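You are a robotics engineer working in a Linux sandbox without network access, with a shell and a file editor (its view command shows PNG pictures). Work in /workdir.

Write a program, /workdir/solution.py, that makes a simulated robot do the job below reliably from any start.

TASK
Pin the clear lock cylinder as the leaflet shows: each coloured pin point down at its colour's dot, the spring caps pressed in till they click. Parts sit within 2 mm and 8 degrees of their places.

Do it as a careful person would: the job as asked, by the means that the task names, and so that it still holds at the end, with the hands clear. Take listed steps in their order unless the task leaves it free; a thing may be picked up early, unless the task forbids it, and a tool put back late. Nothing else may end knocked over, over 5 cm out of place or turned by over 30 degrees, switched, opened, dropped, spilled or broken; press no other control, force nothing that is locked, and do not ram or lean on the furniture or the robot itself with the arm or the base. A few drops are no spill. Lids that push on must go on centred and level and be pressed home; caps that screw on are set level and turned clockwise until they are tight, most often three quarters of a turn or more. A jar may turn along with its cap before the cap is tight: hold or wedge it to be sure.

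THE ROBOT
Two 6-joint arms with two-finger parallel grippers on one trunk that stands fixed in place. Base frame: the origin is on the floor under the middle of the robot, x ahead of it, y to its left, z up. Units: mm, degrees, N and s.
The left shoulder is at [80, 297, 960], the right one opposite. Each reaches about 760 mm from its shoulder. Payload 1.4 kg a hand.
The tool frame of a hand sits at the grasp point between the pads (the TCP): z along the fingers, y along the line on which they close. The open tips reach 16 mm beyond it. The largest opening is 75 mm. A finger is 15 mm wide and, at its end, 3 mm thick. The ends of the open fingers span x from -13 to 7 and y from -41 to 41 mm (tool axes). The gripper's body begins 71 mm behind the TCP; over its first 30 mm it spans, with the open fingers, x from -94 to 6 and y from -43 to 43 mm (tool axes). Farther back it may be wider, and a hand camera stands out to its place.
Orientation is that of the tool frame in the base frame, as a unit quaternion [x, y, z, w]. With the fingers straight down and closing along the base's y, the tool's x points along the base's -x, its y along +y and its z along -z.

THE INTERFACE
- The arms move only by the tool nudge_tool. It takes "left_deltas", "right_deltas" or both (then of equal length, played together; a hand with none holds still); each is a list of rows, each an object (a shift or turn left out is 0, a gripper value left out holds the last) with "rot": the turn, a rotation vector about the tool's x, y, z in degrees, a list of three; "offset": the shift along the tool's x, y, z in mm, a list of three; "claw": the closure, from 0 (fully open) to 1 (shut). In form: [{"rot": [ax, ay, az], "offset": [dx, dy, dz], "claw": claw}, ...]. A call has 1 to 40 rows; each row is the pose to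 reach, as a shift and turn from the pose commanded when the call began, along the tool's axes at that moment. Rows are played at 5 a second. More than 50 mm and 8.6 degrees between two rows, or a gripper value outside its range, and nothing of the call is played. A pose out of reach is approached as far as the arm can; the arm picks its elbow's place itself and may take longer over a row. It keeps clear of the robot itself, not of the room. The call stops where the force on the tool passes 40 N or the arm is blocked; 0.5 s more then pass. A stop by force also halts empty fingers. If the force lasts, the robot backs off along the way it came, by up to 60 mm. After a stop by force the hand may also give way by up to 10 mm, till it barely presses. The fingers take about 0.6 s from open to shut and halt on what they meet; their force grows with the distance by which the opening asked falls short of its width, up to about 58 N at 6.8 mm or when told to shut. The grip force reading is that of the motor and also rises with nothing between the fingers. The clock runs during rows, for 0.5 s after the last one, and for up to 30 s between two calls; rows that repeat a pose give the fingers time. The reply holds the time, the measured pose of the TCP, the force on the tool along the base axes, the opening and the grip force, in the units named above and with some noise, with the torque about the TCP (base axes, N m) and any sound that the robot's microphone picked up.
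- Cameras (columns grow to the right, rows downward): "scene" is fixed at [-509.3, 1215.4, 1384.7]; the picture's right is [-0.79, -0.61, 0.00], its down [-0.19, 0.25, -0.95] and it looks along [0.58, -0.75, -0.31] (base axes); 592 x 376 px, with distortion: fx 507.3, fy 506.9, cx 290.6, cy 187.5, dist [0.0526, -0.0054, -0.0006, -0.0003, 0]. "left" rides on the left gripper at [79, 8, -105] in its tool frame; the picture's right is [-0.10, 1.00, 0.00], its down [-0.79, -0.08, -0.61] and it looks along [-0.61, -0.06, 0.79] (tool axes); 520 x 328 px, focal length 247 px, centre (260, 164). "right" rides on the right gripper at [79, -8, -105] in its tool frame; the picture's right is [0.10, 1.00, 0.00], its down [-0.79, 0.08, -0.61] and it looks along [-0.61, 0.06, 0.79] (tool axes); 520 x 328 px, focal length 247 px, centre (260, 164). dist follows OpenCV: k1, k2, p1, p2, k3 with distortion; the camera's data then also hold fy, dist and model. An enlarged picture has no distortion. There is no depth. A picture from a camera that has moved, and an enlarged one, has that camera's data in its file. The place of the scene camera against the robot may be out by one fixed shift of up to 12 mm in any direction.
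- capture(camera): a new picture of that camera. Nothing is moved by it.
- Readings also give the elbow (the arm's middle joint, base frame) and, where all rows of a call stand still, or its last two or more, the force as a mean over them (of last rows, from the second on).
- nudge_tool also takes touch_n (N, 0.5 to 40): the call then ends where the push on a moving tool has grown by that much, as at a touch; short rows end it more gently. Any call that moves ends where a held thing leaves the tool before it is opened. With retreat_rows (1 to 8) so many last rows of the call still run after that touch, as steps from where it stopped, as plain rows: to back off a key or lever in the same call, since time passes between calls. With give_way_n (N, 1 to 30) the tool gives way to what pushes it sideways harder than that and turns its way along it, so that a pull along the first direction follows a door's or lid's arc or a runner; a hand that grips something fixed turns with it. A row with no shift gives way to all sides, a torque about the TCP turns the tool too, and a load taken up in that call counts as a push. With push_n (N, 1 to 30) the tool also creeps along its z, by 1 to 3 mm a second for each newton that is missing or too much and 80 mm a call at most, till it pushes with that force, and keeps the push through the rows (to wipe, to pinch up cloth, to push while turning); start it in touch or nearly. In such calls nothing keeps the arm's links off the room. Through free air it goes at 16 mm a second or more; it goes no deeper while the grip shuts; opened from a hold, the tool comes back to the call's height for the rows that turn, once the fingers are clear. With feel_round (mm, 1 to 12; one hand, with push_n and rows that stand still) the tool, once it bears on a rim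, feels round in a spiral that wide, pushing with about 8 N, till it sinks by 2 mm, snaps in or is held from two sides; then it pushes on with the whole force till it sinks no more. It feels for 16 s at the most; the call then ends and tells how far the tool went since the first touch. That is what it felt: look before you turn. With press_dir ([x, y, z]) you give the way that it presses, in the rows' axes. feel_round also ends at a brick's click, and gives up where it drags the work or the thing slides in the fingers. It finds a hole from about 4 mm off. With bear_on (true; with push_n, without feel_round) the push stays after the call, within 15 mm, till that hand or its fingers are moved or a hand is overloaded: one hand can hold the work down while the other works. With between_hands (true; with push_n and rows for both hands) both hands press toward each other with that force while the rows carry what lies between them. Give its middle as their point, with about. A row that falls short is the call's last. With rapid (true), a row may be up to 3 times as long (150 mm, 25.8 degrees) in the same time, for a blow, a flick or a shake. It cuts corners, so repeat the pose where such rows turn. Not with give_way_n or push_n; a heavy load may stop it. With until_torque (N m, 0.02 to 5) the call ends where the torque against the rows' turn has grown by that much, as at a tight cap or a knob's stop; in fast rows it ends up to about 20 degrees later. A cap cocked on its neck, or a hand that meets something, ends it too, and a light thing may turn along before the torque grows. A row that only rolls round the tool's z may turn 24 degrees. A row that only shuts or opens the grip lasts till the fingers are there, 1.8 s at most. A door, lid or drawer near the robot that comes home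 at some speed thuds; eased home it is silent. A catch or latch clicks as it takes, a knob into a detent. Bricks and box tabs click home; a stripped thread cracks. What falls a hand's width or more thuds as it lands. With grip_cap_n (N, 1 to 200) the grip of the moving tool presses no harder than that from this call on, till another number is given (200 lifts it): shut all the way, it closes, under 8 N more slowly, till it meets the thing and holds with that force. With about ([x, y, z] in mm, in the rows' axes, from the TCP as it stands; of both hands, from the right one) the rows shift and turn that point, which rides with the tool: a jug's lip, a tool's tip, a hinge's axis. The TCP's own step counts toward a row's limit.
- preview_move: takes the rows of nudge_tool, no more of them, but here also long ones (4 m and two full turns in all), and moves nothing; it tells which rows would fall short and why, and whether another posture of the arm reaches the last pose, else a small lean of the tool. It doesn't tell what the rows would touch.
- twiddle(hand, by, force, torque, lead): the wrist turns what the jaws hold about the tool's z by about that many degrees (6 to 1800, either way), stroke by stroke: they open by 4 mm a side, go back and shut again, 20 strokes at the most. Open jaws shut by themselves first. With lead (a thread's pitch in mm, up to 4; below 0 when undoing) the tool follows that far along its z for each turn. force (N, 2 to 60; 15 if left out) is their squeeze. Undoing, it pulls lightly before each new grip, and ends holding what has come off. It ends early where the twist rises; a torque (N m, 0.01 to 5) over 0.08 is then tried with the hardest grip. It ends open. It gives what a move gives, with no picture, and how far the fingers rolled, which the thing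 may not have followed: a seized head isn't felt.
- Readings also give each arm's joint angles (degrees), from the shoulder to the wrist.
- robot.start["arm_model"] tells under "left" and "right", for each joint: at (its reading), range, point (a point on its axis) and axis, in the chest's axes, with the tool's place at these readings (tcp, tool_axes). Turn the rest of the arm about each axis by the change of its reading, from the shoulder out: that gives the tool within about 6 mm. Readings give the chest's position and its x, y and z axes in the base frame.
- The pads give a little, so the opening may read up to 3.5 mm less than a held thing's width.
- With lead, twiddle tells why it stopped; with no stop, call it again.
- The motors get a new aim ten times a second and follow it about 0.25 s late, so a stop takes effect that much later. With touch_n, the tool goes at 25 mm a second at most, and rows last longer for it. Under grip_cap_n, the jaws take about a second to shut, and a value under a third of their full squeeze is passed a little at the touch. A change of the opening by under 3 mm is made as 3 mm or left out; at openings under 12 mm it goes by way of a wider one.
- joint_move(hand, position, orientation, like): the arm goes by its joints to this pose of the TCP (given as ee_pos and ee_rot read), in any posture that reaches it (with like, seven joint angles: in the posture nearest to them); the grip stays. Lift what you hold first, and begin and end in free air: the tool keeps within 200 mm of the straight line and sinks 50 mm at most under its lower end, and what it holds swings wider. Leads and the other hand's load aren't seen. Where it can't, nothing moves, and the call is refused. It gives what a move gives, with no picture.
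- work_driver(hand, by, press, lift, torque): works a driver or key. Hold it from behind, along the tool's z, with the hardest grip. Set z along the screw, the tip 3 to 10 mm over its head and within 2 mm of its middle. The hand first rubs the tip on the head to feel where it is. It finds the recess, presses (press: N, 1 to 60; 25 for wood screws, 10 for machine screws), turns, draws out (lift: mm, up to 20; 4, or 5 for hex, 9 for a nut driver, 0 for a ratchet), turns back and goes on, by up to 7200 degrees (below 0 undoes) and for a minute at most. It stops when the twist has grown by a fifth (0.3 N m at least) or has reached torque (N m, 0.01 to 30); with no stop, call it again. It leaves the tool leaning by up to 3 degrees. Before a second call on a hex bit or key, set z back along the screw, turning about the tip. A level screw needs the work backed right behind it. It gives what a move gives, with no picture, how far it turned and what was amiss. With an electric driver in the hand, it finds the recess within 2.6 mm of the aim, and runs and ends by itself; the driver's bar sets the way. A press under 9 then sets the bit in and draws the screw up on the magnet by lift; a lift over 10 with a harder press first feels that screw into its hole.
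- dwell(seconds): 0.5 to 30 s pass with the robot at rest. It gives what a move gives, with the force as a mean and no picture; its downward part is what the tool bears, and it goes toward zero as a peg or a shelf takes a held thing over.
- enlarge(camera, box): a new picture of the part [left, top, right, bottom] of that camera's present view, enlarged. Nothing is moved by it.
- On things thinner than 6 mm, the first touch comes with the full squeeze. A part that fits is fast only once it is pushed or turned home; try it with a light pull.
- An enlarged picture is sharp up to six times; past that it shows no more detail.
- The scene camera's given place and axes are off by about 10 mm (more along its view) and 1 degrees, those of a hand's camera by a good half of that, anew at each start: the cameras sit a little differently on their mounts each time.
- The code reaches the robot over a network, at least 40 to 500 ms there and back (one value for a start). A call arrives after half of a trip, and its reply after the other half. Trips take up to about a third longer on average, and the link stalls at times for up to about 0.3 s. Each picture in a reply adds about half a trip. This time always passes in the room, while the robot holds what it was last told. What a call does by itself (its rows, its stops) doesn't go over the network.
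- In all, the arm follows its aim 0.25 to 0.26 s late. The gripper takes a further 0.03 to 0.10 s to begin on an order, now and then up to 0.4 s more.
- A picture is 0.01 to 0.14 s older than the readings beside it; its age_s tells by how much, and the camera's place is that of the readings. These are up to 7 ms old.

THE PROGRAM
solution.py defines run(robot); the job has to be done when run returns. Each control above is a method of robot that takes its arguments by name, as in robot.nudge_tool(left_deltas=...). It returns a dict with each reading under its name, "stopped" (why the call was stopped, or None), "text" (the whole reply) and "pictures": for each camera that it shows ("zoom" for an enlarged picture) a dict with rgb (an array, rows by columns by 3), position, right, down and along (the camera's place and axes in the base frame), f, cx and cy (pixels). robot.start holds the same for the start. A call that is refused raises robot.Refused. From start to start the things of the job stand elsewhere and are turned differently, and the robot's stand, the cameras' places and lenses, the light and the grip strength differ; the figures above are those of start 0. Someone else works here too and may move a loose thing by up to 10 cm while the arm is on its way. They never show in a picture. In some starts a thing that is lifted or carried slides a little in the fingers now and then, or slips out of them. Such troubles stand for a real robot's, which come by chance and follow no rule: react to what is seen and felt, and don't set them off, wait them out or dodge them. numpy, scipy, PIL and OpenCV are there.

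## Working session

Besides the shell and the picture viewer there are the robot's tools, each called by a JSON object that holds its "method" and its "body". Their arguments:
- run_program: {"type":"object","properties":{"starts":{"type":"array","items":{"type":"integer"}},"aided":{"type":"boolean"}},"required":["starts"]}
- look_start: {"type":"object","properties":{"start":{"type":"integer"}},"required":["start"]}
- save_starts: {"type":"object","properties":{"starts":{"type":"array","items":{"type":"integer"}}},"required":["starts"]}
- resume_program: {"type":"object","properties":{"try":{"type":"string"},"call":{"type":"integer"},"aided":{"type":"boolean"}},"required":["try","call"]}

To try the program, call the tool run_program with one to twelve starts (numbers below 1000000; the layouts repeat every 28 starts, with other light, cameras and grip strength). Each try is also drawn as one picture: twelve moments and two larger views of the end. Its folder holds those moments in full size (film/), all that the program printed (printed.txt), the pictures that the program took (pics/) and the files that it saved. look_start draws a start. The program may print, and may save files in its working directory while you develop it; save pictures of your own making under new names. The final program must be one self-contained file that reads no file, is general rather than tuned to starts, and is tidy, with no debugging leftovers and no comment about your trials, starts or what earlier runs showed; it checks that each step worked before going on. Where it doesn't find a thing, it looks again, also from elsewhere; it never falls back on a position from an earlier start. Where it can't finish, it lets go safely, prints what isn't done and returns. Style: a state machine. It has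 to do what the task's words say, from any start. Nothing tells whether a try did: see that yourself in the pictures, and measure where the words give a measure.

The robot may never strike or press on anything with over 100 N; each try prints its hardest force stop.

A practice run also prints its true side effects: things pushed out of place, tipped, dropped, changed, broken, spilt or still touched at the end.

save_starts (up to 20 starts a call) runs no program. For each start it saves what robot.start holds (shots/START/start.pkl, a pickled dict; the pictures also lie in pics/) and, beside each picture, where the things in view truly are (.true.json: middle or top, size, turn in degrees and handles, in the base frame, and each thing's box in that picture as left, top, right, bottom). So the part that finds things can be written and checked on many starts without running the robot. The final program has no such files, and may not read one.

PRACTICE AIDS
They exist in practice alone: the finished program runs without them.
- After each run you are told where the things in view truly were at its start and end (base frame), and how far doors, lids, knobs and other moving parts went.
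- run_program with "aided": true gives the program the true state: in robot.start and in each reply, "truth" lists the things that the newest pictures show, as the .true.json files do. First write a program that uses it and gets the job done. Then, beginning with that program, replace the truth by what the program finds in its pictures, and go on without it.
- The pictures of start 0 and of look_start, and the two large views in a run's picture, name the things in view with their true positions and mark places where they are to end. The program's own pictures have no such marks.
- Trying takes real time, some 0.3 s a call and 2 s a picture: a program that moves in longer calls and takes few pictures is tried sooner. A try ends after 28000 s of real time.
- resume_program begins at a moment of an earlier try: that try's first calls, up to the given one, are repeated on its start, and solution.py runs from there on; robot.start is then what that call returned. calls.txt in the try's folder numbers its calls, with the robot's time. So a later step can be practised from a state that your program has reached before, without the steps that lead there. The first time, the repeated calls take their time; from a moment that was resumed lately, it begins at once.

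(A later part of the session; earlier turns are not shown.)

{"method": "run_program", "body": {"starts": [3036,3037,3038,3039,3040,3041,3042,3043,3044,3045,3046,3047]}}

```text
start 3036: the program ran to its end; ended at 1272 s after 634 calls; force stops 0; side effects: none; picture: runs/065_start3036/film.png
truly, at the start (base frame, mm): cylinder core middle [425.0, -316.0, 773.0], turned 89.0 degrees; giant key middle [532.0, -181.0, 780.0], turned -90.0 degrees; green key pin middle [293.0, 167.0, 763.0], turned -12.0 degrees; driver pin middle [437.0, 311.0, 761.0], turned 60.0 degrees; purple key pin middle [390.0, 185.0, 768.0], turned -90.0 degrees; driver pin middle [507.0, 248.0, 761.0], turned 123.0 degrees; orange key pin middle [403.0, 363.0, 754.0], turned -76.0 degrees; driver pin middle [494.0, 170.0, 761.0], turned -42.0 degrees; red key pin middle [333.0, 371.0, 750.0], turned -26.0 degrees; driver pin middle [557.0, 272.0, 761.0], turned -125.0 degrees; yellow key pin middle [361.0, 233.0, 762.0], turned -165.0 degrees; driver pin middle [581.0, 202.0, 761.0], turned 20.0 degrees; blue key pin middle [413.0, 256.0, 766.0], turned -113.0 degrees; driver pin middle [533.0, 185.0, 761.0], turned -90.0 degrees; spring cap middle [360.0, 152.0, 758.0], turned 24.0 degrees; spring cap middle [328.0, 76.0, 771.0], turned -90.0 degrees
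truly, at the end (base frame, mm): cylinder core middle [445.0, 32.0, 798.0], turned -90.0 degrees; giant key middle [444.0, 0.0, 793.0], turned -90.0 degrees; green key pin middle [445.0, 86.0, 810.0], turned -5.0 degrees; driver pin middle [444.0, 86.0, 833.0], turned 31.0 degrees; purple key pin middle [445.0, 68.0, 806.0], turned -109.0 degrees; driver pin middle [444.0, 32.0, 833.0], turned 96.0 degrees; orange key pin middle [444.0, 49.0, 809.0], turned -135.0 degrees; driver pin middle [445.0, 67.0, 833.0], turned -58.0 degrees; red key pin middle [444.0, 32.0, 813.0], turned -75.0 degrees; driver pin middle [445.0, 14.0, 833.0], turned -151.0 degrees; yellow key pin middle [445.0, 14.0, 812.0], turned 165.0 degrees; driver pin middle [445.0, -5.0, 833.0], turned -12.0 degrees; blue key pin middle [445.0, -4.0, 807.0], turned -141.0 degrees; driver pin middle [445.0, 50.0, 833.0], turned -108.0 degrees; spring cap middle [445.0, 85.0, 863.0], turned 109.0 degrees; spring cap middle [445.0, 67.0, 863.0], turned -45.0 degrees
The cylinder is pinned.

start 3037: the program ran to its end; ended at 1194 s after 618 calls; force stops 0; side effects: none; picture: runs/065_start3037/film.png
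truly, at the start (base frame, mm): cylinder core middle [395.0, -304.0, 780.0], turned -90.0 degrees; giant key middle [582.0, -281.0, 780.0], turned -90.0 degrees; green key pin middle [382.0, 85.0, 763.0], turned -90.0 degrees; driver pin middle [489.0, 179.0, 761.0], turned -143.0 degrees; purple key pin middle [438.0, 55.0, 768.0], turned 83.0 degrees; driver pin middle [525.0, 140.0, 761.0], turned -90.0 degrees; orange key pin middle [474.0, 226.0, 765.0], turned 48.0 degrees; driver pin middle [498.0, 102.0, 761.0], turned -30.0 degrees; red key pin middle [382.0, 214.0, 760.0], turned -99.0 degrees; driver pin middle [609.0, 238.0, 761.0], turned -62.0 degrees; yellow key pin middle [382.0, 140.0, 762.0], turned -90.0 degrees; driver pin middle [583.0, 140.0, 761.0], turned -90.0 degrees; blue key pin middle [440.0, 140.0, 766.0], turned -90.0 degrees; driver pin middle [601.0, 81.0, 761.0], turned 71.0 degrees; spring cap middle [312.0, 81.0, 747.0], turned 108.0 degrees; spring cap middle [378.0, -24.0, 771.0], turned -90.0 degrees
truly, at the end (base frame, mm): cylinder core middle [495.0, -68.0, 798.0], turned -90.0 degrees; giant key middle [494.0, -101.0, 793.0], turned -90.0 degrees; green key pin middle [495.0, -14.0, 810.0], turned -91.0 degrees; driver pin middle [494.0, -14.0, 833.0], turned -169.0 degrees; purple key pin middle [495.0, -32.0, 806.0], turned 74.0 degrees; driver pin middle [495.0, -105.0, 833.0], turned -99.0 degrees; orange key pin middle [495.0, -51.0, 809.0], turned 16.0 degrees; driver pin middle [495.0, -50.0, 833.0], turned -47.0 degrees; red key pin middle [494.0, -69.0, 813.0], turned -136.0 degrees; driver pin middle [495.0, -33.0, 833.0], turned -90.0 degrees; yellow key pin middle [495.0, -87.0, 812.0], turned -98.0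 degrees; driver pin middle [495.0, -86.0, 833.0], turned -111.0 degrees; blue key pin middle [494.0, -104.0, 807.0], turned -120.0 degrees; driver pin middle [495.0, -69.0, 833.0], turned 44.0 degrees; spring cap middle [495.0, -15.0, 863.0], turned -129.0 degrees; spring cap middle [495.0, -33.0, 863.0], turned -135.0 degrees
The cylinder is pinned.

start 3038: the program ran to its end; ended at 1164 s after 660 calls; force stops 0; side effects: none; picture: runs/065_start3038/film.png
truly, at the start (base frame, mm): cylinder core middle [481.0, -268.0, 775.0], turned -92.0 degrees; giant key middle [532.0, -181.0, 780.0], turned -90.0 degrees; green key pin middle [332.0, 185.0, 763.0], turned -90.0 degrees; driver pin middle [425.0, 346.0, 750.0], turned -12.0 degrees; purple key pin middle [390.0, 185.0, 768.0], turned -90.0 degrees; driver pin middle [430.0, 249.0, 761.0], turned -156.0 degrees; orange key pin middle [376.0, 339.0, 765.0], turned 163.0 degrees; driver pin middle [418.0, 200.0, 761.0], turned 145.0 degrees; red key pin middle [341.0, 363.0, 750.0], turned 73.0 degrees; driver pin middle [554.0, 330.0, 761.0], turned 127.0 degrees; yellow key pin middle [342.0, 217.0, 762.0], turned 9.0 degrees; driver pin middle [533.0, 240.0, 761.0], turned -90.0 degrees; blue key pin middle [390.0, 240.0, 766.0], turned -90.0 degrees; driver pin middle [577.0, 195.0, 761.0], turned -44.0 degrees; spring cap middle [328.0, 118.0, 771.0], turned -90.0 degrees; spring cap middle [328.0, 76.0, 771.0], turned -90.0 degrees
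truly, at the end (base frame, mm): cylinder core middle [445.0, 31.0, 798.0], turned -90.0 degrees; giant key middle [445.0, -1.0, 793.0], turned -90.0 degrees; green key pin middle [444.0, 86.0, 810.0], turned -103.0 degrees; driver pin middle [445.0, 31.0, 833.0], turned -62.0 degrees; purple key pin middle [445.0, 67.0, 806.0], turned -105.0 degrees; driver pin middle [445.0, 85.0, 833.0], turned -176.0 degrees; orange key pin middle [445.0, 49.0, 809.0], turned 123.0 degrees; driver pin middle [445.0, -4.0, 833.0], turned 122.0 degrees; red key pin middle [445.0, 32.0, 813.0], turned 20.0 degrees; driver pin middle [445.0, 49.0, 833.0], turned 105.0 degrees; yellow key pin middle [445.0, 14.0, 812.0], turned -18.0 degrees; driver pin middle [445.0, 13.0, 833.0], turned -119.0 degrees; blue key pin middle [445.0, -5.0, 807.0], turned -119.0 degrees; driver pin middle [445.0, 67.0, 833.0], turned -75.0 degrees; spring cap middle [445.0, 85.0, 863.0], turned -46.0 degrees; spring cap middle [445.0, 67.0, 863.0], turned -29.0 degrees
The cylinder is pinned.

start 3039: the program ran to its end; ended at 1165 s after 674 calls; force stops 0; side effects: none; picture: runs/065_start3039/film.png
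truly, at the start (base frame, mm): cylinder core middle [495.0, -304.0, 780.0], turned -90.0 degrees; giant key middle [682.0, -281.0, 780.0], turned -90.0 degrees; green key pin middle [507.0, 99.0, 763.0], turned 44.0 degrees; driver pin middle [573.0, 197.0, 761.0], turned 145.0 degrees; purple key pin middle [540.0, 85.0, 768.0], turned -90.0 degrees; driver pin middle [597.0, 156.0, 761.0], turned -179.0 degrees; orange key pin middle [555.0, 251.0, 754.0], turned -170.0 degrees; driver pin middle [610.0, 53.0, 761.0], turned 172.0 degrees; red key pin middle [506.0, 256.0, 750.0], turned 53.0 degrees; driver pin middle [729.0, 177.0, 761.0], turned -150.0 degrees; yellow key pin middle [433.0, 143.0, 751.0], turned 30.0 degrees; driver pin middle [683.0, 140.0, 761.0], turned -90.0 degrees; blue key pin middle [521.0, 148.0, 766.0], turned -17.0 degrees; driver pin middle [664.0, 47.0, 761.0], turned -15.0 degrees; spring cap middle [436.0, 23.0, 754.0], turned 172.0 degrees; spring cap middle [478.0, -24.0, 771.0], turned -90.0 degrees
truly, at the end (base frame, mm): cylinder core middle [594.0, -68.0, 798.0], turned -90.0 degrees; giant key middle [595.0, -100.0, 793.0], turned -90.0 degrees; green key pin middle [594.0, -14.0, 810.0], turned 35.0 degrees; driver pin middle [595.0, -15.0, 833.0], turned 126.0 degrees; purple key pin middle [595.0, -32.0, 806.0], turned -105.0 degrees; driver pin middle [594.0, -33.0, 833.0], turned 162.0 degrees; orange key pin middle [594.0, -50.0, 809.0], turned 157.0 degrees; driver pin middle [595.0, -68.0, 833.0], turned 170.0 degrees; red key pin middle [594.0, -68.0, 813.0], turned 43.0 degrees; driver pin middle [594.0, -50.0, 833.0], turned -170.0 degrees; yellow key pin middle [595.0, -86.0, 812.0], turned -15.0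 degrees; driver pin middle [594.0, -104.0, 833.0], turned -115.0 degrees; blue key pin middle [594.0, -104.0, 807.0], turned -27.0 degrees; driver pin middle [595.0, -86.0, 833.0], turned -37.0 degrees; spring cap middle [595.0, -32.0, 863.0], turned 176.0 degrees; spring cap middle [595.0, -14.0, 863.0], turned -79.0 degrees
The cylinder is pinned.

start 3040: the program ran to its end; ended at 1249 s after 652 calls; force stops 0; side effects: none; picture: runs/065_start3040/film.png
truly, at the start (base frame, mm): cylinder core middle [452.0, -327.0, 777.0], turned -170.0 degrees; giant key middle [582.0, -231.0, 780.0], turned -90.0 degrees; green key pin middle [380.0, 100.0, 763.0], turned -111.0 degrees; driver pin middle [498.0, 305.0, 746.0], turned -180.0 degrees; purple key pin middle [460.0, 123.0, 768.0], turned 69.0 degrees; driver pin middle [495.0, 196.0, 761.0], turned -37.0 degrees; orange key pin middle [450.0, 272.0, 765.0], turned -92.0 degrees; driver pin middle [551.0, 134.0, 761.0], turned -97.0 degrees; red key pin middle [424.0, 310.0, 750.0], turned 140.0 degrees; driver pin middle [618.0, 308.0, 746.0], turned -180.0 degrees; yellow key pin middle [342.0, 208.0, 762.0], turned -163.0 degrees; driver pin middle [626.0, 155.0, 761.0], turned -66.0 degrees; blue key pin middle [463.0, 209.0, 766.0], turned 174.0 degrees; driver pin middle [622.0, 123.0, 761.0], turned -125.0 degrees; spring cap middle [354.0, 58.0, 758.0], turned 29.0 degrees; spring cap middle [378.0, 26.0, 771.0], turned -90.0 degrees
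truly, at the end (base frame, mm): cylinder core middle [495.0, -18.0, 798.0], turned -90.0 degrees; giant key middle [494.0, -51.0, 793.0], turned -90.0 degrees; green key pin middle [495.0, 35.0, 810.0], turned -79.0 degrees; driver pin middle [495.0, -54.0, 833.0], turned 2.0 degrees; purple key pin middle [495.0, 17.0, 806.0], turned 58.0 degrees; driver pin middle [495.0, 35.0, 833.0], turned -49.0 degrees; orange key pin middle [494.0, -1.0, 809.0], turned -133.0 degrees; driver pin middle [495.0, -19.0, 833.0], turned -116.0 degrees; red key pin middle [495.0, -18.0, 813.0], turned 104.0 degrees; driver pin middle [494.0, -37.0, 833.0], turned 14.0 degrees; yellow key pin middle [494.0, -36.0, 812.0], turned -180.0 degrees; driver pin middle [494.0, 18.0, 833.0], turned -85.0 degrees; blue key pin middle [495.0, -54.0, 807.0], turned 136.0 degrees; driver pin middle [494.0, -1.0, 833.0], turned -141.0 degrees; spring cap middle [495.0, 35.0, 863.0], turned 102.0 degrees; spring cap middle [495.0, 17.0, 863.0], turned -30.0 degrees
The cylinder is pinned.

start 3041: the program ran to its end; ended at 1256 s after 692 calls; force stops 0; side effects: none; picture: runs/065_start3041/film.png
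truly, at the start (base frame, mm): cylinder core middle [488.0, -244.0, 777.0], turned 58.0 degrees; giant key middle [582.0, -181.0, 780.0], turned -90.0 degrees; green key pin middle [392.0, 148.0, 763.0], turned 75.0 degrees; driver pin middle [521.0, 370.0, 750.0], turned -91.0 degrees; purple key pin middle [440.0, 185.0, 768.0], turned -90.0 degrees; driver pin middle [492.0, 230.0, 761.0], turned 167.0 degrees; orange key pin middle [459.0, 362.0, 754.0], turned -45.0 degrees; driver pin middle [488.0, 163.0, 761.0], turned -102.0 degrees; red key pin middle [389.0, 352.0, 750.0], turned 46.0 degrees; driver pin middle [562.0, 267.0, 761.0], turned 153.0 degrees; yellow key pin middle [348.0, 202.0, 762.0], turned -55.0 degrees; driver pin middle [625.0, 232.0, 761.0], turned -117.0 degrees; blue key pin middle [440.0, 240.0, 766.0], turned -90.0 degrees; driver pin middle [564.0, 152.0, 761.0], turned 44.0 degrees; spring cap middle [378.0, 118.0, 771.0], turned -90.0 degrees; spring cap middle [378.0, 76.0, 771.0], turned -90.0 degrees
truly, at the end (base frame, mm): cylinder core middle [495.0, 31.0, 798.0], turned -90.0 degrees; giant key middle [495.0, -1.0, 793.0], turned -90.0 degrees; green key pin middle [495.0, 86.0, 810.0], turned 124.0 degrees; driver pin middle [495.0, 85.0, 833.0], turned -119.0 degrees; purple key pin middle [495.0, 68.0, 806.0], turned -107.0 degrees; driver pin middle [495.0, 31.0, 833.0], turned 143.0 degrees; orange key pin middle [495.0, 49.0, 809.0], turned -85.0 degrees; driver pin middle [494.0, 67.0, 833.0], turned -110.0 degrees; red key pin middle [495.0, 31.0, 813.0], turned -54.0 degrees; driver pin middle [495.0, 13.0, 833.0], turned 118.0 degrees; yellow key pin middle [495.0, 14.0, 812.0], turned -115.0 degrees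; driver pin middle [495.0, 49.0, 833.0], turned -142.0 degrees; blue key pin middle [495.0, -5.0, 807.0], turned -104.0 degrees; driver pin middle [494.0, -5.0, 833.0], turned 40.0 degrees; spring cap middle [495.0, 85.0, 863.0], turned -80.0 degrees; spring cap middle [495.0, 67.0, 863.0], turned -49.0 degrees
Setback: the cap slipped out of the fingers
The cylinder is pinned.

start 3042: the program ran to its end; ended at 1399 s after 782 calls; force stops 0; side effects: none; picture: runs/065_start3042/film.png
truly, at the start (base frame, mm): cylinder core middle [316.0, -309.0, 777.0], turned 16.0 degrees; giant key middle [532.0, -281.0, 780.0], turned -90.0 degrees; green key pin middle [332.0, 85.0, 763.0], turned -90.0 degrees; driver pin middle [491.0, 263.0, 750.0], turned 150.0 degrees; purple key pin middle [390.0, 85.0, 768.0], turned -90.0 degrees; driver pin middle [447.0, 100.0, 761.0], turned -126.0 degrees; orange key pin middle [430.0, 215.0, 765.0], turned 83.0 degrees; driver pin middle [453.0, 43.0, 761.0], turned -19.0 degrees; red key pin middle [343.0, 271.0, 750.0], turned -64.0 degrees; driver pin middle [562.0, 194.0, 761.0], turned 54.0 degrees; yellow key pin middle [367.0, 136.0, 762.0], turned 13.0 degrees; driver pin middle [533.0, 140.0, 761.0], turned -90.0 degrees; blue key pin middle [414.0, 154.0, 766.0], turned 128.0 degrees; driver pin middle [533.0, 85.0, 761.0], turned -90.0 degrees; spring cap middle [328.0, 18.0, 771.0], turned -90.0 degrees; spring cap middle [328.0, -24.0, 771.0], turned -90.0 degrees
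truly, at the end (base frame, mm): cylinder core middle [445.0, -69.0, 798.0], turned -90.0 degrees; giant key middle [444.0, -101.0, 793.0], turned -90.0 degrees; green key pin middle [444.0, -15.0, 810.0], turned -89.0 degrees; driver pin middle [445.0, -15.0, 833.0], turned 119.0 degrees; purple key pin middle [444.0, -32.0, 806.0], turned -105.0 degrees; driver pin middle [444.0, -50.0, 833.0], turned -136.0 degrees; orange key pin middle [444.0, -51.0, 809.0], turned 28.0 degrees; driver pin middle [445.0, -69.0, 833.0], turned -32.0 degrees; red key pin middle [445.0, -68.0, 813.0], turned -107.0 degrees; driver pin middle [445.0, -32.0, 833.0], turned 15.0 degrees; yellow key pin middle [445.0, -86.0, 812.0], turned -29.0 degrees; driver pin middle [445.0, -86.0, 833.0], turned -122.0 degrees; blue key pin middle [444.0, -105.0, 807.0], turned 106.0 degrees; driver pin middle [445.0, -105.0, 833.0], turned -127.0 degrees; spring cap middle [445.0, -15.0, 863.0], turned -50.0 degrees; spring cap middle [445.0, -33.0, 863.0], turned -136.0 degrees
Setback: the cap lies otherwise than was thought
Setback: no cap is found within reach
The cylinder is pinned.

start 3043: the program ran to its end; ended at 1227 s after 733 calls; force stops 0; side effects: none; picture: runs/065_start3043/film.png
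truly, at the start (base frame, mm): cylinder core middle [495.0, -304.0, 780.0], turned -90.0 degrees; giant key middle [682.0, -281.0, 780.0], turned -90.0 degrees; green key pin middle [482.0, 85.0, 763.0], turned -90.0 degrees; driver pin middle [588.0, 254.0, 750.0], turned -74.0 degrees; purple key pin middle [568.0, 59.0, 768.0], turned 64.0 degrees; driver pin middle [643.0, 125.0, 761.0], turned -94.0 degrees; orange key pin middle [540.0, 195.0, 765.0], turned -90.0 degrees; driver pin middle [584.0, 103.0, 761.0], turned 28.0 degrees; red key pin middle [515.0, 272.0, 750.0], turned -64.0 degrees; driver pin middle [726.0, 161.0, 761.0], turned -150.0 degrees; yellow key pin middle [428.0, 120.0, 746.0], turned -89.0 degrees; driver pin middle [683.0, 140.0, 761.0], turned -90.0 degrees; blue key pin middle [540.0, 140.0, 766.0], turned -90.0 degrees; driver pin middle [722.0, 51.0, 761.0], turned 0.0 degrees; spring cap middle [478.0, 18.0, 771.0], turned -90.0 degrees; spring cap middle [478.0, -24.0, 771.0], turned -90.0 degrees
truly, at the end (base frame, mm): cylinder core middle [594.0, -68.0, 798.0], turned -90.0 degrees; giant key middle [594.0, -100.0, 793.0], turned -90.0 degrees; green key pin middle [594.0, -15.0, 810.0], turned -106.0 degrees; driver pin middle [595.0, -15.0, 833.0], turned -105.0 degrees; purple key pin middle [594.0, -33.0, 806.0], turned 83.0 degrees; driver pin middle [594.0, -69.0, 833.0], turned -106.0 degrees; orange key pin middle [595.0, -50.0, 809.0], turned -105.0 degrees; driver pin middle [594.0, -33.0, 833.0], turned 35.0 degrees; red key pin middle [595.0, -69.0, 813.0], turned -114.0 degrees; driver pin middle [594.0, -50.0, 833.0], turned -169.0 degrees; yellow key pin middle [594.0, -87.0, 812.0], turned 167.0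 degrees; driver pin middle [594.0, -86.0, 833.0], turned -78.0 degrees; blue key pin middle [594.0, -104.0, 807.0], turned -115.0 degrees; driver pin middle [594.0, -105.0, 833.0], turned -16.0 degrees; spring cap middle [594.0, -15.0, 863.0], turned -141.0 degrees; spring cap middle [595.0, -32.0, 864.0], turned -98.0 degrees
The cylinder is pinned.

start 3044: the program ran to its end; ended at 1146 s after 689 calls; force stops 0; side effects: none; picture: runs/065_start3044/film.png
truly, at the start (base frame, mm): cylinder core middle [495.0, -304.0, 780.0], turned -90.0 degrees; giant key middle [682.0, -281.0, 780.0], turned -90.0 degrees; green key pin middle [442.0, 73.0, 763.0], turned 161.0 degrees; driver pin middle [578.0, 166.0, 761.0], turned -173.0 degrees; purple key pin middle [540.0, 85.0, 768.0], turned -90.0 degrees; driver pin middle [591.0, 135.0, 757.0], turned -92.0 degrees; orange key pin middle [538.0, 287.0, 754.0], turned 27.0 degrees; driver pin middle [593.0, 100.0, 761.0], turned 133.0 degrees; red key pin middle [476.0, 271.0, 750.0], turned 102.0 degrees; driver pin middle [632.0, 161.0, 761.0], turned 92.0 degrees; yellow key pin middle [444.0, 135.0, 762.0], turned -165.0 degrees; driver pin middle [683.0, 140.0, 761.0], turned -90.0 degrees; blue key pin middle [540.0, 140.0, 766.0], turned -90.0 degrees; driver pin middle [673.0, 112.0, 761.0], turned -103.0 degrees; spring cap middle [431.0, 3.0, 747.0], turned 160.0 degrees; spring cap middle [478.0, -24.0, 771.0], turned -90.0 degrees
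truly, at the end (base frame, mm): cylinder core middle [594.0, -69.0, 798.0], turned -90.0 degrees; giant key middle [594.0, -101.0, 793.0], turned -90.0 degrees; green key pin middle [594.0, -14.0, 810.0], turned 117.0 degrees; driver pin middle [595.0, -15.0, 833.0], turned 176.0 degrees; purple key pin middle [595.0, -33.0, 806.0], turned -104.0 degrees; driver pin middle [594.0, -105.0, 833.0], turned -48.0 degrees; orange key pin middle [595.0, -50.0, 809.0], turned -30.0 degrees; driver pin middle [595.0, -33.0, 833.0], turned 125.0 degrees; red key pin middle [595.0, -68.0, 813.0], turned 80.0 degrees; driver pin middle [595.0, -51.0, 833.0], turned 61.0 degrees; yellow key pin middle [595.0, -86.0, 812.0], turned 159.0 degrees; driver pin middle [594.0, -86.0, 833.0], turned -106.0 degrees; blue key pin middle [595.0, -104.0, 807.0], turned -105.0 degrees; driver pin middle [594.0, -68.0, 833.0], turned -113.0 degrees; spring cap middle [595.0, -15.0, 863.0], turned 133.0 degrees; spring cap middle [595.0, -33.0, 863.0], turned -102.0 degrees
The cylinder is pinned.

start 3045: the program ran to its end; ended at 1051 s after 649 calls; force stops 0; side effects: none; picture: runs/065_start3045/film.png
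truly, at the start (base frame, mm): cylinder core middle [395.0, -204.0, 780.0], turned -90.0 degrees; giant key middle [582.0, -181.0, 780.0], turned -90.0 degrees; green key pin middle [382.0, 185.0, 763.0], turned -90.0 degrees; driver pin middle [553.0, 333.0, 761.0], turned 35.0 degrees; purple key pin middle [440.0, 185.0, 768.0], turned -90.0 degrees; driver pin middle [525.0, 240.0, 761.0], turned -90.0 degrees; orange key pin middle [483.0, 261.0, 765.0], turned 169.0 degrees; driver pin middle [521.0, 145.0, 761.0], turned 97.0 degrees; red key pin middle [378.0, 371.0, 750.0], turned -178.0 degrees; driver pin middle [590.0, 272.0, 761.0], turned -139.0 degrees; yellow key pin middle [388.0, 218.0, 762.0], turned -5.0 degrees; driver pin middle [621.0, 242.0, 761.0], turned -115.0 degrees; blue key pin middle [433.0, 221.0, 766.0], turned -137.0 degrees; driver pin middle [622.0, 201.0, 761.0], turned -10.0 degrees; spring cap middle [378.0, 118.0, 771.0], turned -90.0 degrees; spring cap middle [297.0, 56.0, 747.0], turned -142.0 degrees
truly, at the end (base frame, mm): cylinder core middle [495.0, 32.0, 798.0], turned -90.0 degrees; giant key middle [495.0, -1.0, 793.0], turned -90.0 degrees; driver pin middle [495.0, 49.0, 833.0], turned 16.0 degrees; purple key pin middle [494.0, 67.0, 806.0], turned -105.0 degrees; driver pin middle [495.0, 68.0, 833.0], turned -109.0 degrees; orange key pin middle [495.0, 49.0, 809.0], turned 146.0 degrees; driver pin middle [495.0, -5.0, 833.0], turned 114.0 degrees; red key pin middle [494.0, 31.0, 813.0], turned 135.0 degrees; driver pin middle [494.0, 14.0, 833.0], turned -168.0 degrees; yellow key pin middle [495.0, 13.0, 812.0], turned -7.0 degrees; driver pin middle [494.0, 32.0, 833.0], turned -127.0 degrees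; blue key pin middle [495.0, -5.0, 807.0], turned -159.0 degrees; driver pin middle [494.0, 85.0, 833.0], turned -31.0 degrees; spring cap middle [495.0, 85.0, 863.0], turned -91.0 degrees; spring cap middle [495.0, 49.0, 863.0], turned 164.0 degrees; spring cap middle [495.0, 31.0, 863.0], turned -60.0 degrees
Setback: the right hand cannot be calibrated
The cylinder is pinned.

start 3046: the program ran to its end; ended at 2544 s after 1335 calls; force stops 0; side effects: none; picture: runs/065_start3046/film.png
truly, at the start (base frame, mm): cylinder core middle [489.0, -408.0, 777.0], turned -156.0 degrees; giant key middle [582.0, -331.0, 780.0], turned -90.0 degrees; green key pin middle [344.0, 24.0, 763.0], turned -87.0 degrees; driver pin middle [534.0, 171.0, 761.0], turned 170.0 degrees; purple key pin middle [440.0, 35.0, 768.0], turned -90.0 degrees; driver pin middle [498.0, 55.0, 761.0], turned 55.0 degrees; orange key pin middle [480.0, 206.0, 754.0], turned 34.0 degrees; driver pin middle [525.0, 35.0, 761.0], turned -90.0 degrees; red key pin middle [387.0, 239.0, 750.0], turned -127.0 degrees; driver pin middle [570.0, 219.0, 750.0], turned -91.0 degrees; yellow key pin middle [355.0, 127.0, 762.0], turned 112.0 degrees; driver pin middle [611.0, 50.0, 761.0], turned 165.0 degrees; blue key pin middle [469.0, 65.0, 766.0], turned 145.0 degrees; driver pin middle [583.0, 35.0, 761.0], turned -90.0 degrees; spring cap middle [420.0, -3.0, 758.0], turned 42.0 degrees; spring cap middle [378.0, -74.0, 771.0], turned -90.0 degrees
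truly, at the end (base frame, mm): cylinder core middle [497.0, -95.0, 798.0], turned -89.0 degrees; giant key middle [521.0, -354.0, 772.0], turned -138.0 degrees; green key pin middle [345.0, 32.0, 763.0], turned -87.0 degrees; driver pin middle [534.0, 180.0, 761.0], turned 171.0 degrees; purple key pin middle [441.0, 44.0, 768.0], turned -90.0 degrees; driver pin middle [499.0, 64.0, 761.0], turned 55.0 degrees; orange key pin middle [480.0, 206.0, 754.0], turned 34.0 degrees; driver pin middle [526.0, 44.0, 761.0], turned -90.0 degrees; driver pin middle [570.0, 219.0, 750.0], turned -91.0 degrees; yellow key pin middle [355.0, 135.0, 762.0], turned 112.0 degrees; driver pin middle [612.0, 59.0, 761.0], turned 165.0 degrees; blue key pin middle [470.0, 74.0, 766.0], turned 145.0 degrees; driver pin middle [584.0, 44.0, 761.0], turned -90.0 degrees; spring cap middle [421.0, 6.0, 758.0], turned 43.0 degrees; spring cap middle [379.0, -66.0, 771.0], turned -90.0 degrees; spring cap middle [522.0, -288.0, 758.0], turned 86.0 degrees
Setback: the cap does not go into its hole
Setback: the core lies otherwise than was thought
Setback: the key does not go in
Setback: the key does not go in
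Setback: the key does not go in
Setback: the key does not go in
Setback: the key does not go in
Setback: the key does not go in
Setback: the key does not go in
Setback: the key does not go in
Setback: the key does not go in
Setback: the key does not go in
Setback: the key does not go in
Setback: the key does not go in
Not done: the key is not in; chamber 1 lacks its key pin; chamber 2 lacks its key pin; chamber 3 lacks its key pin; chamber 4 lacks its key pin; chamber 5 lacks its key pin; chamber 6 lacks its key pin

start 3047: the program ran to its end; ended at 1229 s after 685 calls; force stops 0; side effects: none; picture: runs/065_start3047/film.png
truly, at the start (base frame, mm): cylinder core middle [495.0, -204.0, 780.0], turned -90.0 degrees; giant key middle [682.0, -181.0, 780.0], turned -90.0 degrees; green key pin middle [482.0, 185.0, 763.0], turned -90.0 degrees; driver pin middle [621.0, 356.0, 750.0], turned 50.0 degrees; purple key pin middle [521.0, 179.0, 768.0], turned -178.0 degrees; driver pin middle [588.0, 257.0, 761.0], turned 8.0 degrees; orange key pin middle [506.0, 382.0, 754.0], turned -69.0 degrees; driver pin middle [625.0, 185.0, 761.0], turned -90.0 degrees; red key pin middle [490.0, 315.0, 760.0], turned 153.0 degrees; driver pin middle [719.0, 349.0, 750.0], turned 103.0 degrees; yellow key pin middle [432.0, 217.0, 751.0], turned -68.0 degrees; driver pin middle [690.0, 258.0, 761.0], turned -49.0 degrees; blue key pin middle [540.0, 240.0, 766.0], turned -90.0 degrees; driver pin middle [683.0, 185.0, 761.0], turned -90.0 degrees; spring cap middle [492.0, 141.0, 758.0], turned 18.0 degrees; spring cap middle [478.0, 76.0, 771.0], turned -90.0 degrees
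truly, at the end (base frame, mm): cylinder core middle [595.0, 32.0, 798.0], turned -90.0 degrees; giant key middle [594.0, -1.0, 793.0], turned -90.0 degrees; driver pin middle [595.0, 86.0, 833.0], turned 43.0 degrees; driver pin middle [594.0, 50.0, 833.0], turned -13.0 degrees; orange key pin middle [594.0, 50.0, 809.0], turned -108.0 degrees; driver pin middle [595.0, 13.0, 833.0], turned -104.0 degrees; red key pin middle [594.0, 31.0, 813.0], turned 164.0 degrees; driver pin middle [595.0, 67.0, 833.0], turned 87.0 degrees; yellow key pin middle [595.0, 14.0, 812.0], turned -70.0 degrees; driver pin middle [594.0, -5.0, 833.0], turned -74.0 degrees; blue key pin middle [595.0, -5.0, 807.0], turned -105.0 degrees; driver pin middle [595.0, 31.0, 833.0], turned -103.0 degrees; spring cap middle [595.0, 85.0, 863.0], turned -115.0 degrees; spring cap middle [595.0, 67.0, 863.0], turned -90.0 degrees; spring cap middle [595.0, 31.0, 863.0], turned -161.0 degrees; spring cap middle [595.0, 13.0, 863.0], turned -82.0 degrees
Setback: the cap lies otherwise than was thought
The cylinder is pinned.
```

```bash
cd /workdir; md5sum solution.py my/final_065.py; ls runs/065_start3046; ls runs/065_start3046/pics | wc -l; cat runs/065_start3046/printed.txt; wc -l runs/065_start3046/calls.txt; wc -l src/*.py solution.py
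```

```text
ab0a61b77920927250437e61bbfa282a  solution.py
ab0a61b77920927250437e61bbfa282a  my/final_065.py
calls.txt
film
film.png
pics
printed.txt
solution.py
760
Setback: the cap does not go into its hole
Setback: the core lies otherwise than was thought
Setback: the key does not go in
Setback: the key does not go in
Setback: the key does not go in
Setback: the key does not go in
Setback: the key does not go in
Setback: the key does not go in
Setback: the key does not go in
Setback: the key does not go in
Setback: the key does not go in
Setback: the key does not go in
Setback: the key does not go in
Setback: the key does not go in
Not done: the key is not in; chamber 1 lacks its key pin; chamber 2 lacks its key pin; chamber 3 lacks its key pin; chamber 4 lacks its key pin; chamber 5 lacks its key pin; chamber 6 lacks its key pin
1335 runs/065_start3046/calls.txt
   202 src/a_base.py
   356 src/b_edges.py
   120 src/c_room.py
   410 src/d_arm.py
   135 src/dev.py
   194 src/e_parts.py
   518 src/f_find.py
   347 src/g_plan.py
   580 src/h_job.py
    31 src/kin0.py
    40 src/x0.py
    82 src/x1.py
     3 src/z_run.py
  2744 solution.py
  5762 total
```

View /workdir/runs/065_start3046/film.png

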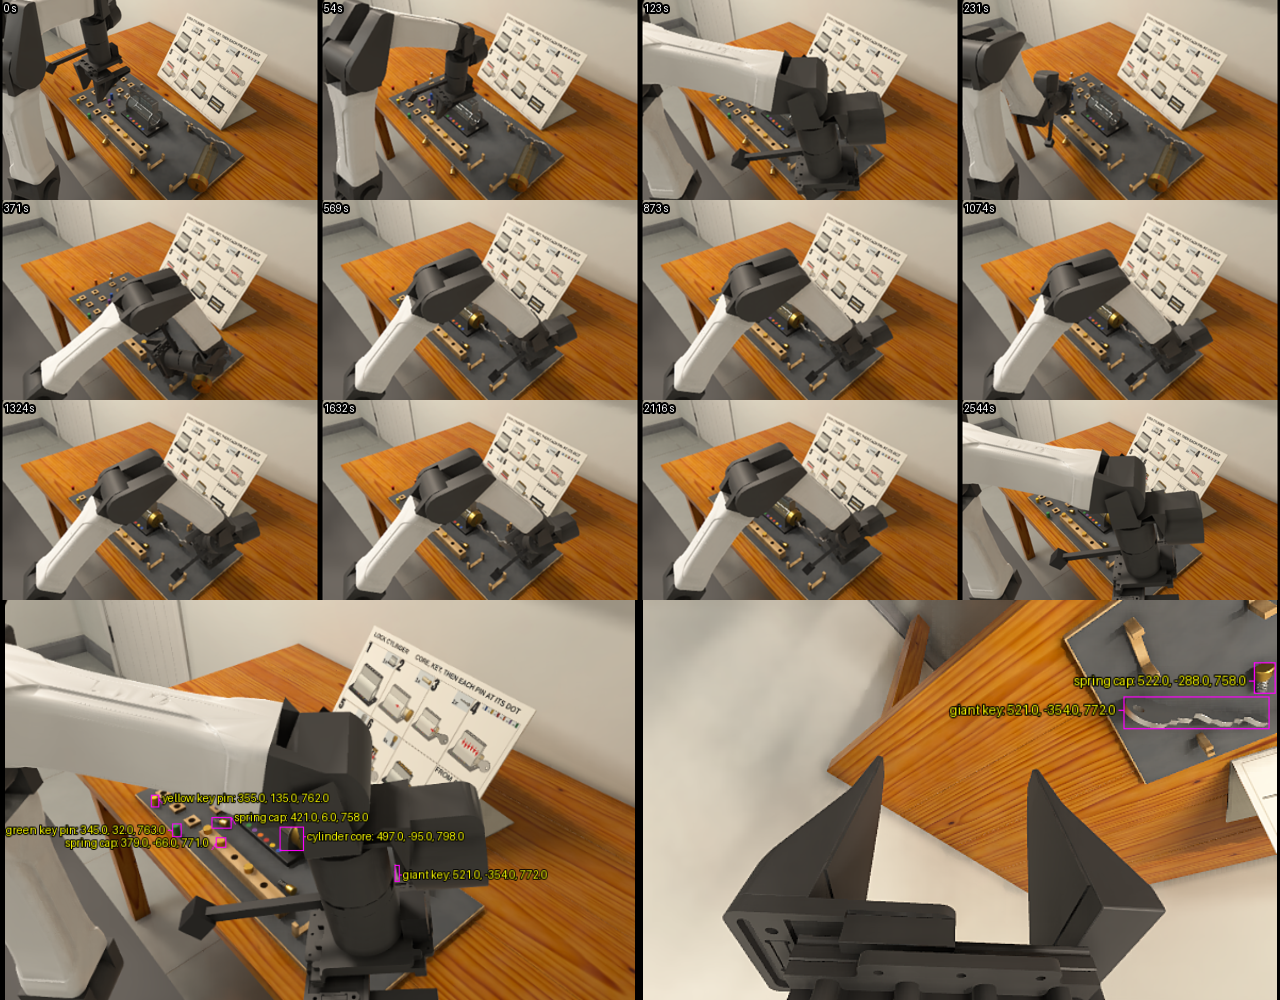

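```bash
cd /workdir; ls runs/065_start3046/film; ls runs/065_start3046/pics | head -50; head -150 runs/065_start3046/calls.txt | cut -c1-160
```

```text
00_0s.png
01_54s.png
02_123s.png
03_231s.png
04_371s.png
05_569s.png
06_873s.png
07_1074s.png
08_1324s.png
09_1632s.png
10_2116s.png
11_2544s.png
000_left.json
000_left.png
000_right.json
000_right.png
000_scene.json
000_scene.png
008_left.json
008_left.png
010_left.json
010_left.png
013_left.json
013_left.png
015_left.json
015_left.png
018_left.json
018_left.png
020_left.json
020_left.png
023_left.json
023_left.png
025_left.json
025_left.png
028_zoom.json
028_zoom.png
030_zoom.json
030_zoom.png
034_right.json
034_right.png
037_right.json
037_right.png
039_right.json
039_right.png
042_right.json
042_right.png
045_right.json
045_right.png
047_right.json
047_right.png
050_right.json
050_right.png
052_right.json
052_right.png
055_zoom.json
055_zoom.png
057_zoom.json
057_zoom.png
061_zoom.json
061_zoom.png
062_zoom.json
062_zoom.png
1 0.8 s joint_move
2 1.7 s joint_move
3 5.6 s nudge_tool
4 9.6 s nudge_tool
5 13.9 s nudge_tool
6 14.1 s capture
7 16.6 s nudge_tool
8 16.8 s capture
9 20.2 s nudge_tool
10 20.4 s capture
11 23.1 s nudge_tool
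12 23.4 s capture
13 26.1 s nudge_tool
14 26.3 s capture
15 28.4 s nudge_tool
16 28.6 s capture
17 32.9 s nudge_tool
18 33.2 s capture
19 37.3 s nudge_tool
20 37.6 s capture
21 39.1 s nudge_tool
22 39.3 s enlarge
23 40.7 s nudge_tool
24 40.9 s enlarge
25 46.0 s nudge_tool
26 50.5 s nudge_tool
27 50.8 s capture
28 54.0 s nudge_tool
29 54.3 s capture
30 57.2 s nudge_tool
31 57.5 s capture
32 61.8 s nudge_tool
33 62.0 s capture
34 67.1 s nudge_tool
35 67.4 s capture
36 70.9 s nudge_tool
37 71.1 s capture
38 76.2 s nudge_tool
39 76.4 s capture
40 80.9 s nudge_tool
41 81.1 s capture
42 82.6 s nudge_tool
43 82.9 s enlarge
44 84.3 s nudge_tool
45 84.6 s enlarge
46 88.7 s nudge_tool
47 93.4 s nudge_tool
48 93.6 s enlarge
49 94.0 s enlarge
50 94.3 s enlarge
51 94.6 s enlarge
52 103.6 s nudge_tool
53 106.2 s nudge_tool
54 106.4 s enlarge
55 106.7 s enlarge
56 107.0 s enlarge
57 107.4 s enlarge
58 110.4 s nudge_tool
59 110.6 s enlarge
60 110.9 s enlarge
61 111.2 s enlarge
62 111.6 s enlarge
63 116.9 s nudge_tool
64 117.1 s enlarge
65 117.5 s enlarge
66 117.8 s enlarge
67 118.1 s enlarge
68 123.5 s nudge_tool
69 130.8 s nudge_tool
70 131.1 s enlarge
71 131.4 s enlarge
72 131.7 s enlarge
73 132.1 s enlarge
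74 134.6 s nudge_tool
75 134.9 s enlarge
76 135.2 s enlarge
77 135.5 s enlarge
78 135.9 s enlarge
79 139.4 s nudge_tool
80 139.6 s enlarge
81 139.9 s enlarge
82 140.3 s enlarge
83 140.6 s enlarge
84 142.5 s dwell
85 142.7 s enlarge
86 143.0 s enlarge
87 143.3 s enlarge
88 143.7 s enlarge
89 146.4 s nudge_tool
90 146.7 s enlarge
91 147.0 s enlarge
92 147.3 s enlarge
93 147.6 s enlarge
94 155.6 s nudge_tool
95 156.0 s enlarge
96 156.3 s enlarge
97 156.6 s enlarge
98 156.9 s enlarge
99 160.5 s nudge_tool
100 160.7 s enlarge
101 161.1 s enlarge
102 161.4 s enlarge
103 161.7 s enlarge
104 165.9 s nudge_tool
105 166.1 s enlarge
106 166.5 s enlarge
107 166.8 s enlarge
108 167.2 s enlarge
109 200.5 s nudge_tool
110 200.7 s capture
111 201.1 s enlarge
112 209.6 s nudge_tool
113 209.8 s capture
114 210.2 s enlarge
115 213.0 s nudge_tool
116 214.3 s nudge_tool
117 215.7 s nudge_tool
118 217.1 s nudge_tool
119 218.7 s nudge_tool
120 219.8 s nudge_tool
121 222.1 s nudge_tool
122 231.1 s nudge_tool
123 232.8 s nudge_tool
124 233.0 s capture
125 233.4 s enlarge
126 233.8 s enlarge
127 236.0 s nudge_tool
128 237.4 s nudge_tool
129 238.8 s nudge_tool
130 240.7 s nudge_tool
131 244.1 s nudge_tool
132 247.4 s nudge_tool
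133 249.2 s nudge_tool
134 250.3 s nudge_tool
135 252.4 s nudge_tool
136 255.8 s nudge_tool
137 256.0 s capture
138 256.3 s enlarge
139 258.4 s nudge_tool
140 259.7 s nudge_tool
141 262.1 s nudge_tool
142 263.4 s nudge_tool
143 264.6 s nudge_tool
144 267.2 s nudge_tool
145 275.5 s nudge_tool
146 275.8 s capture
147 276.1 s enlarge
148 278.0 s dwell
149 278.2 s capture
150 278.6 s enlarge
```

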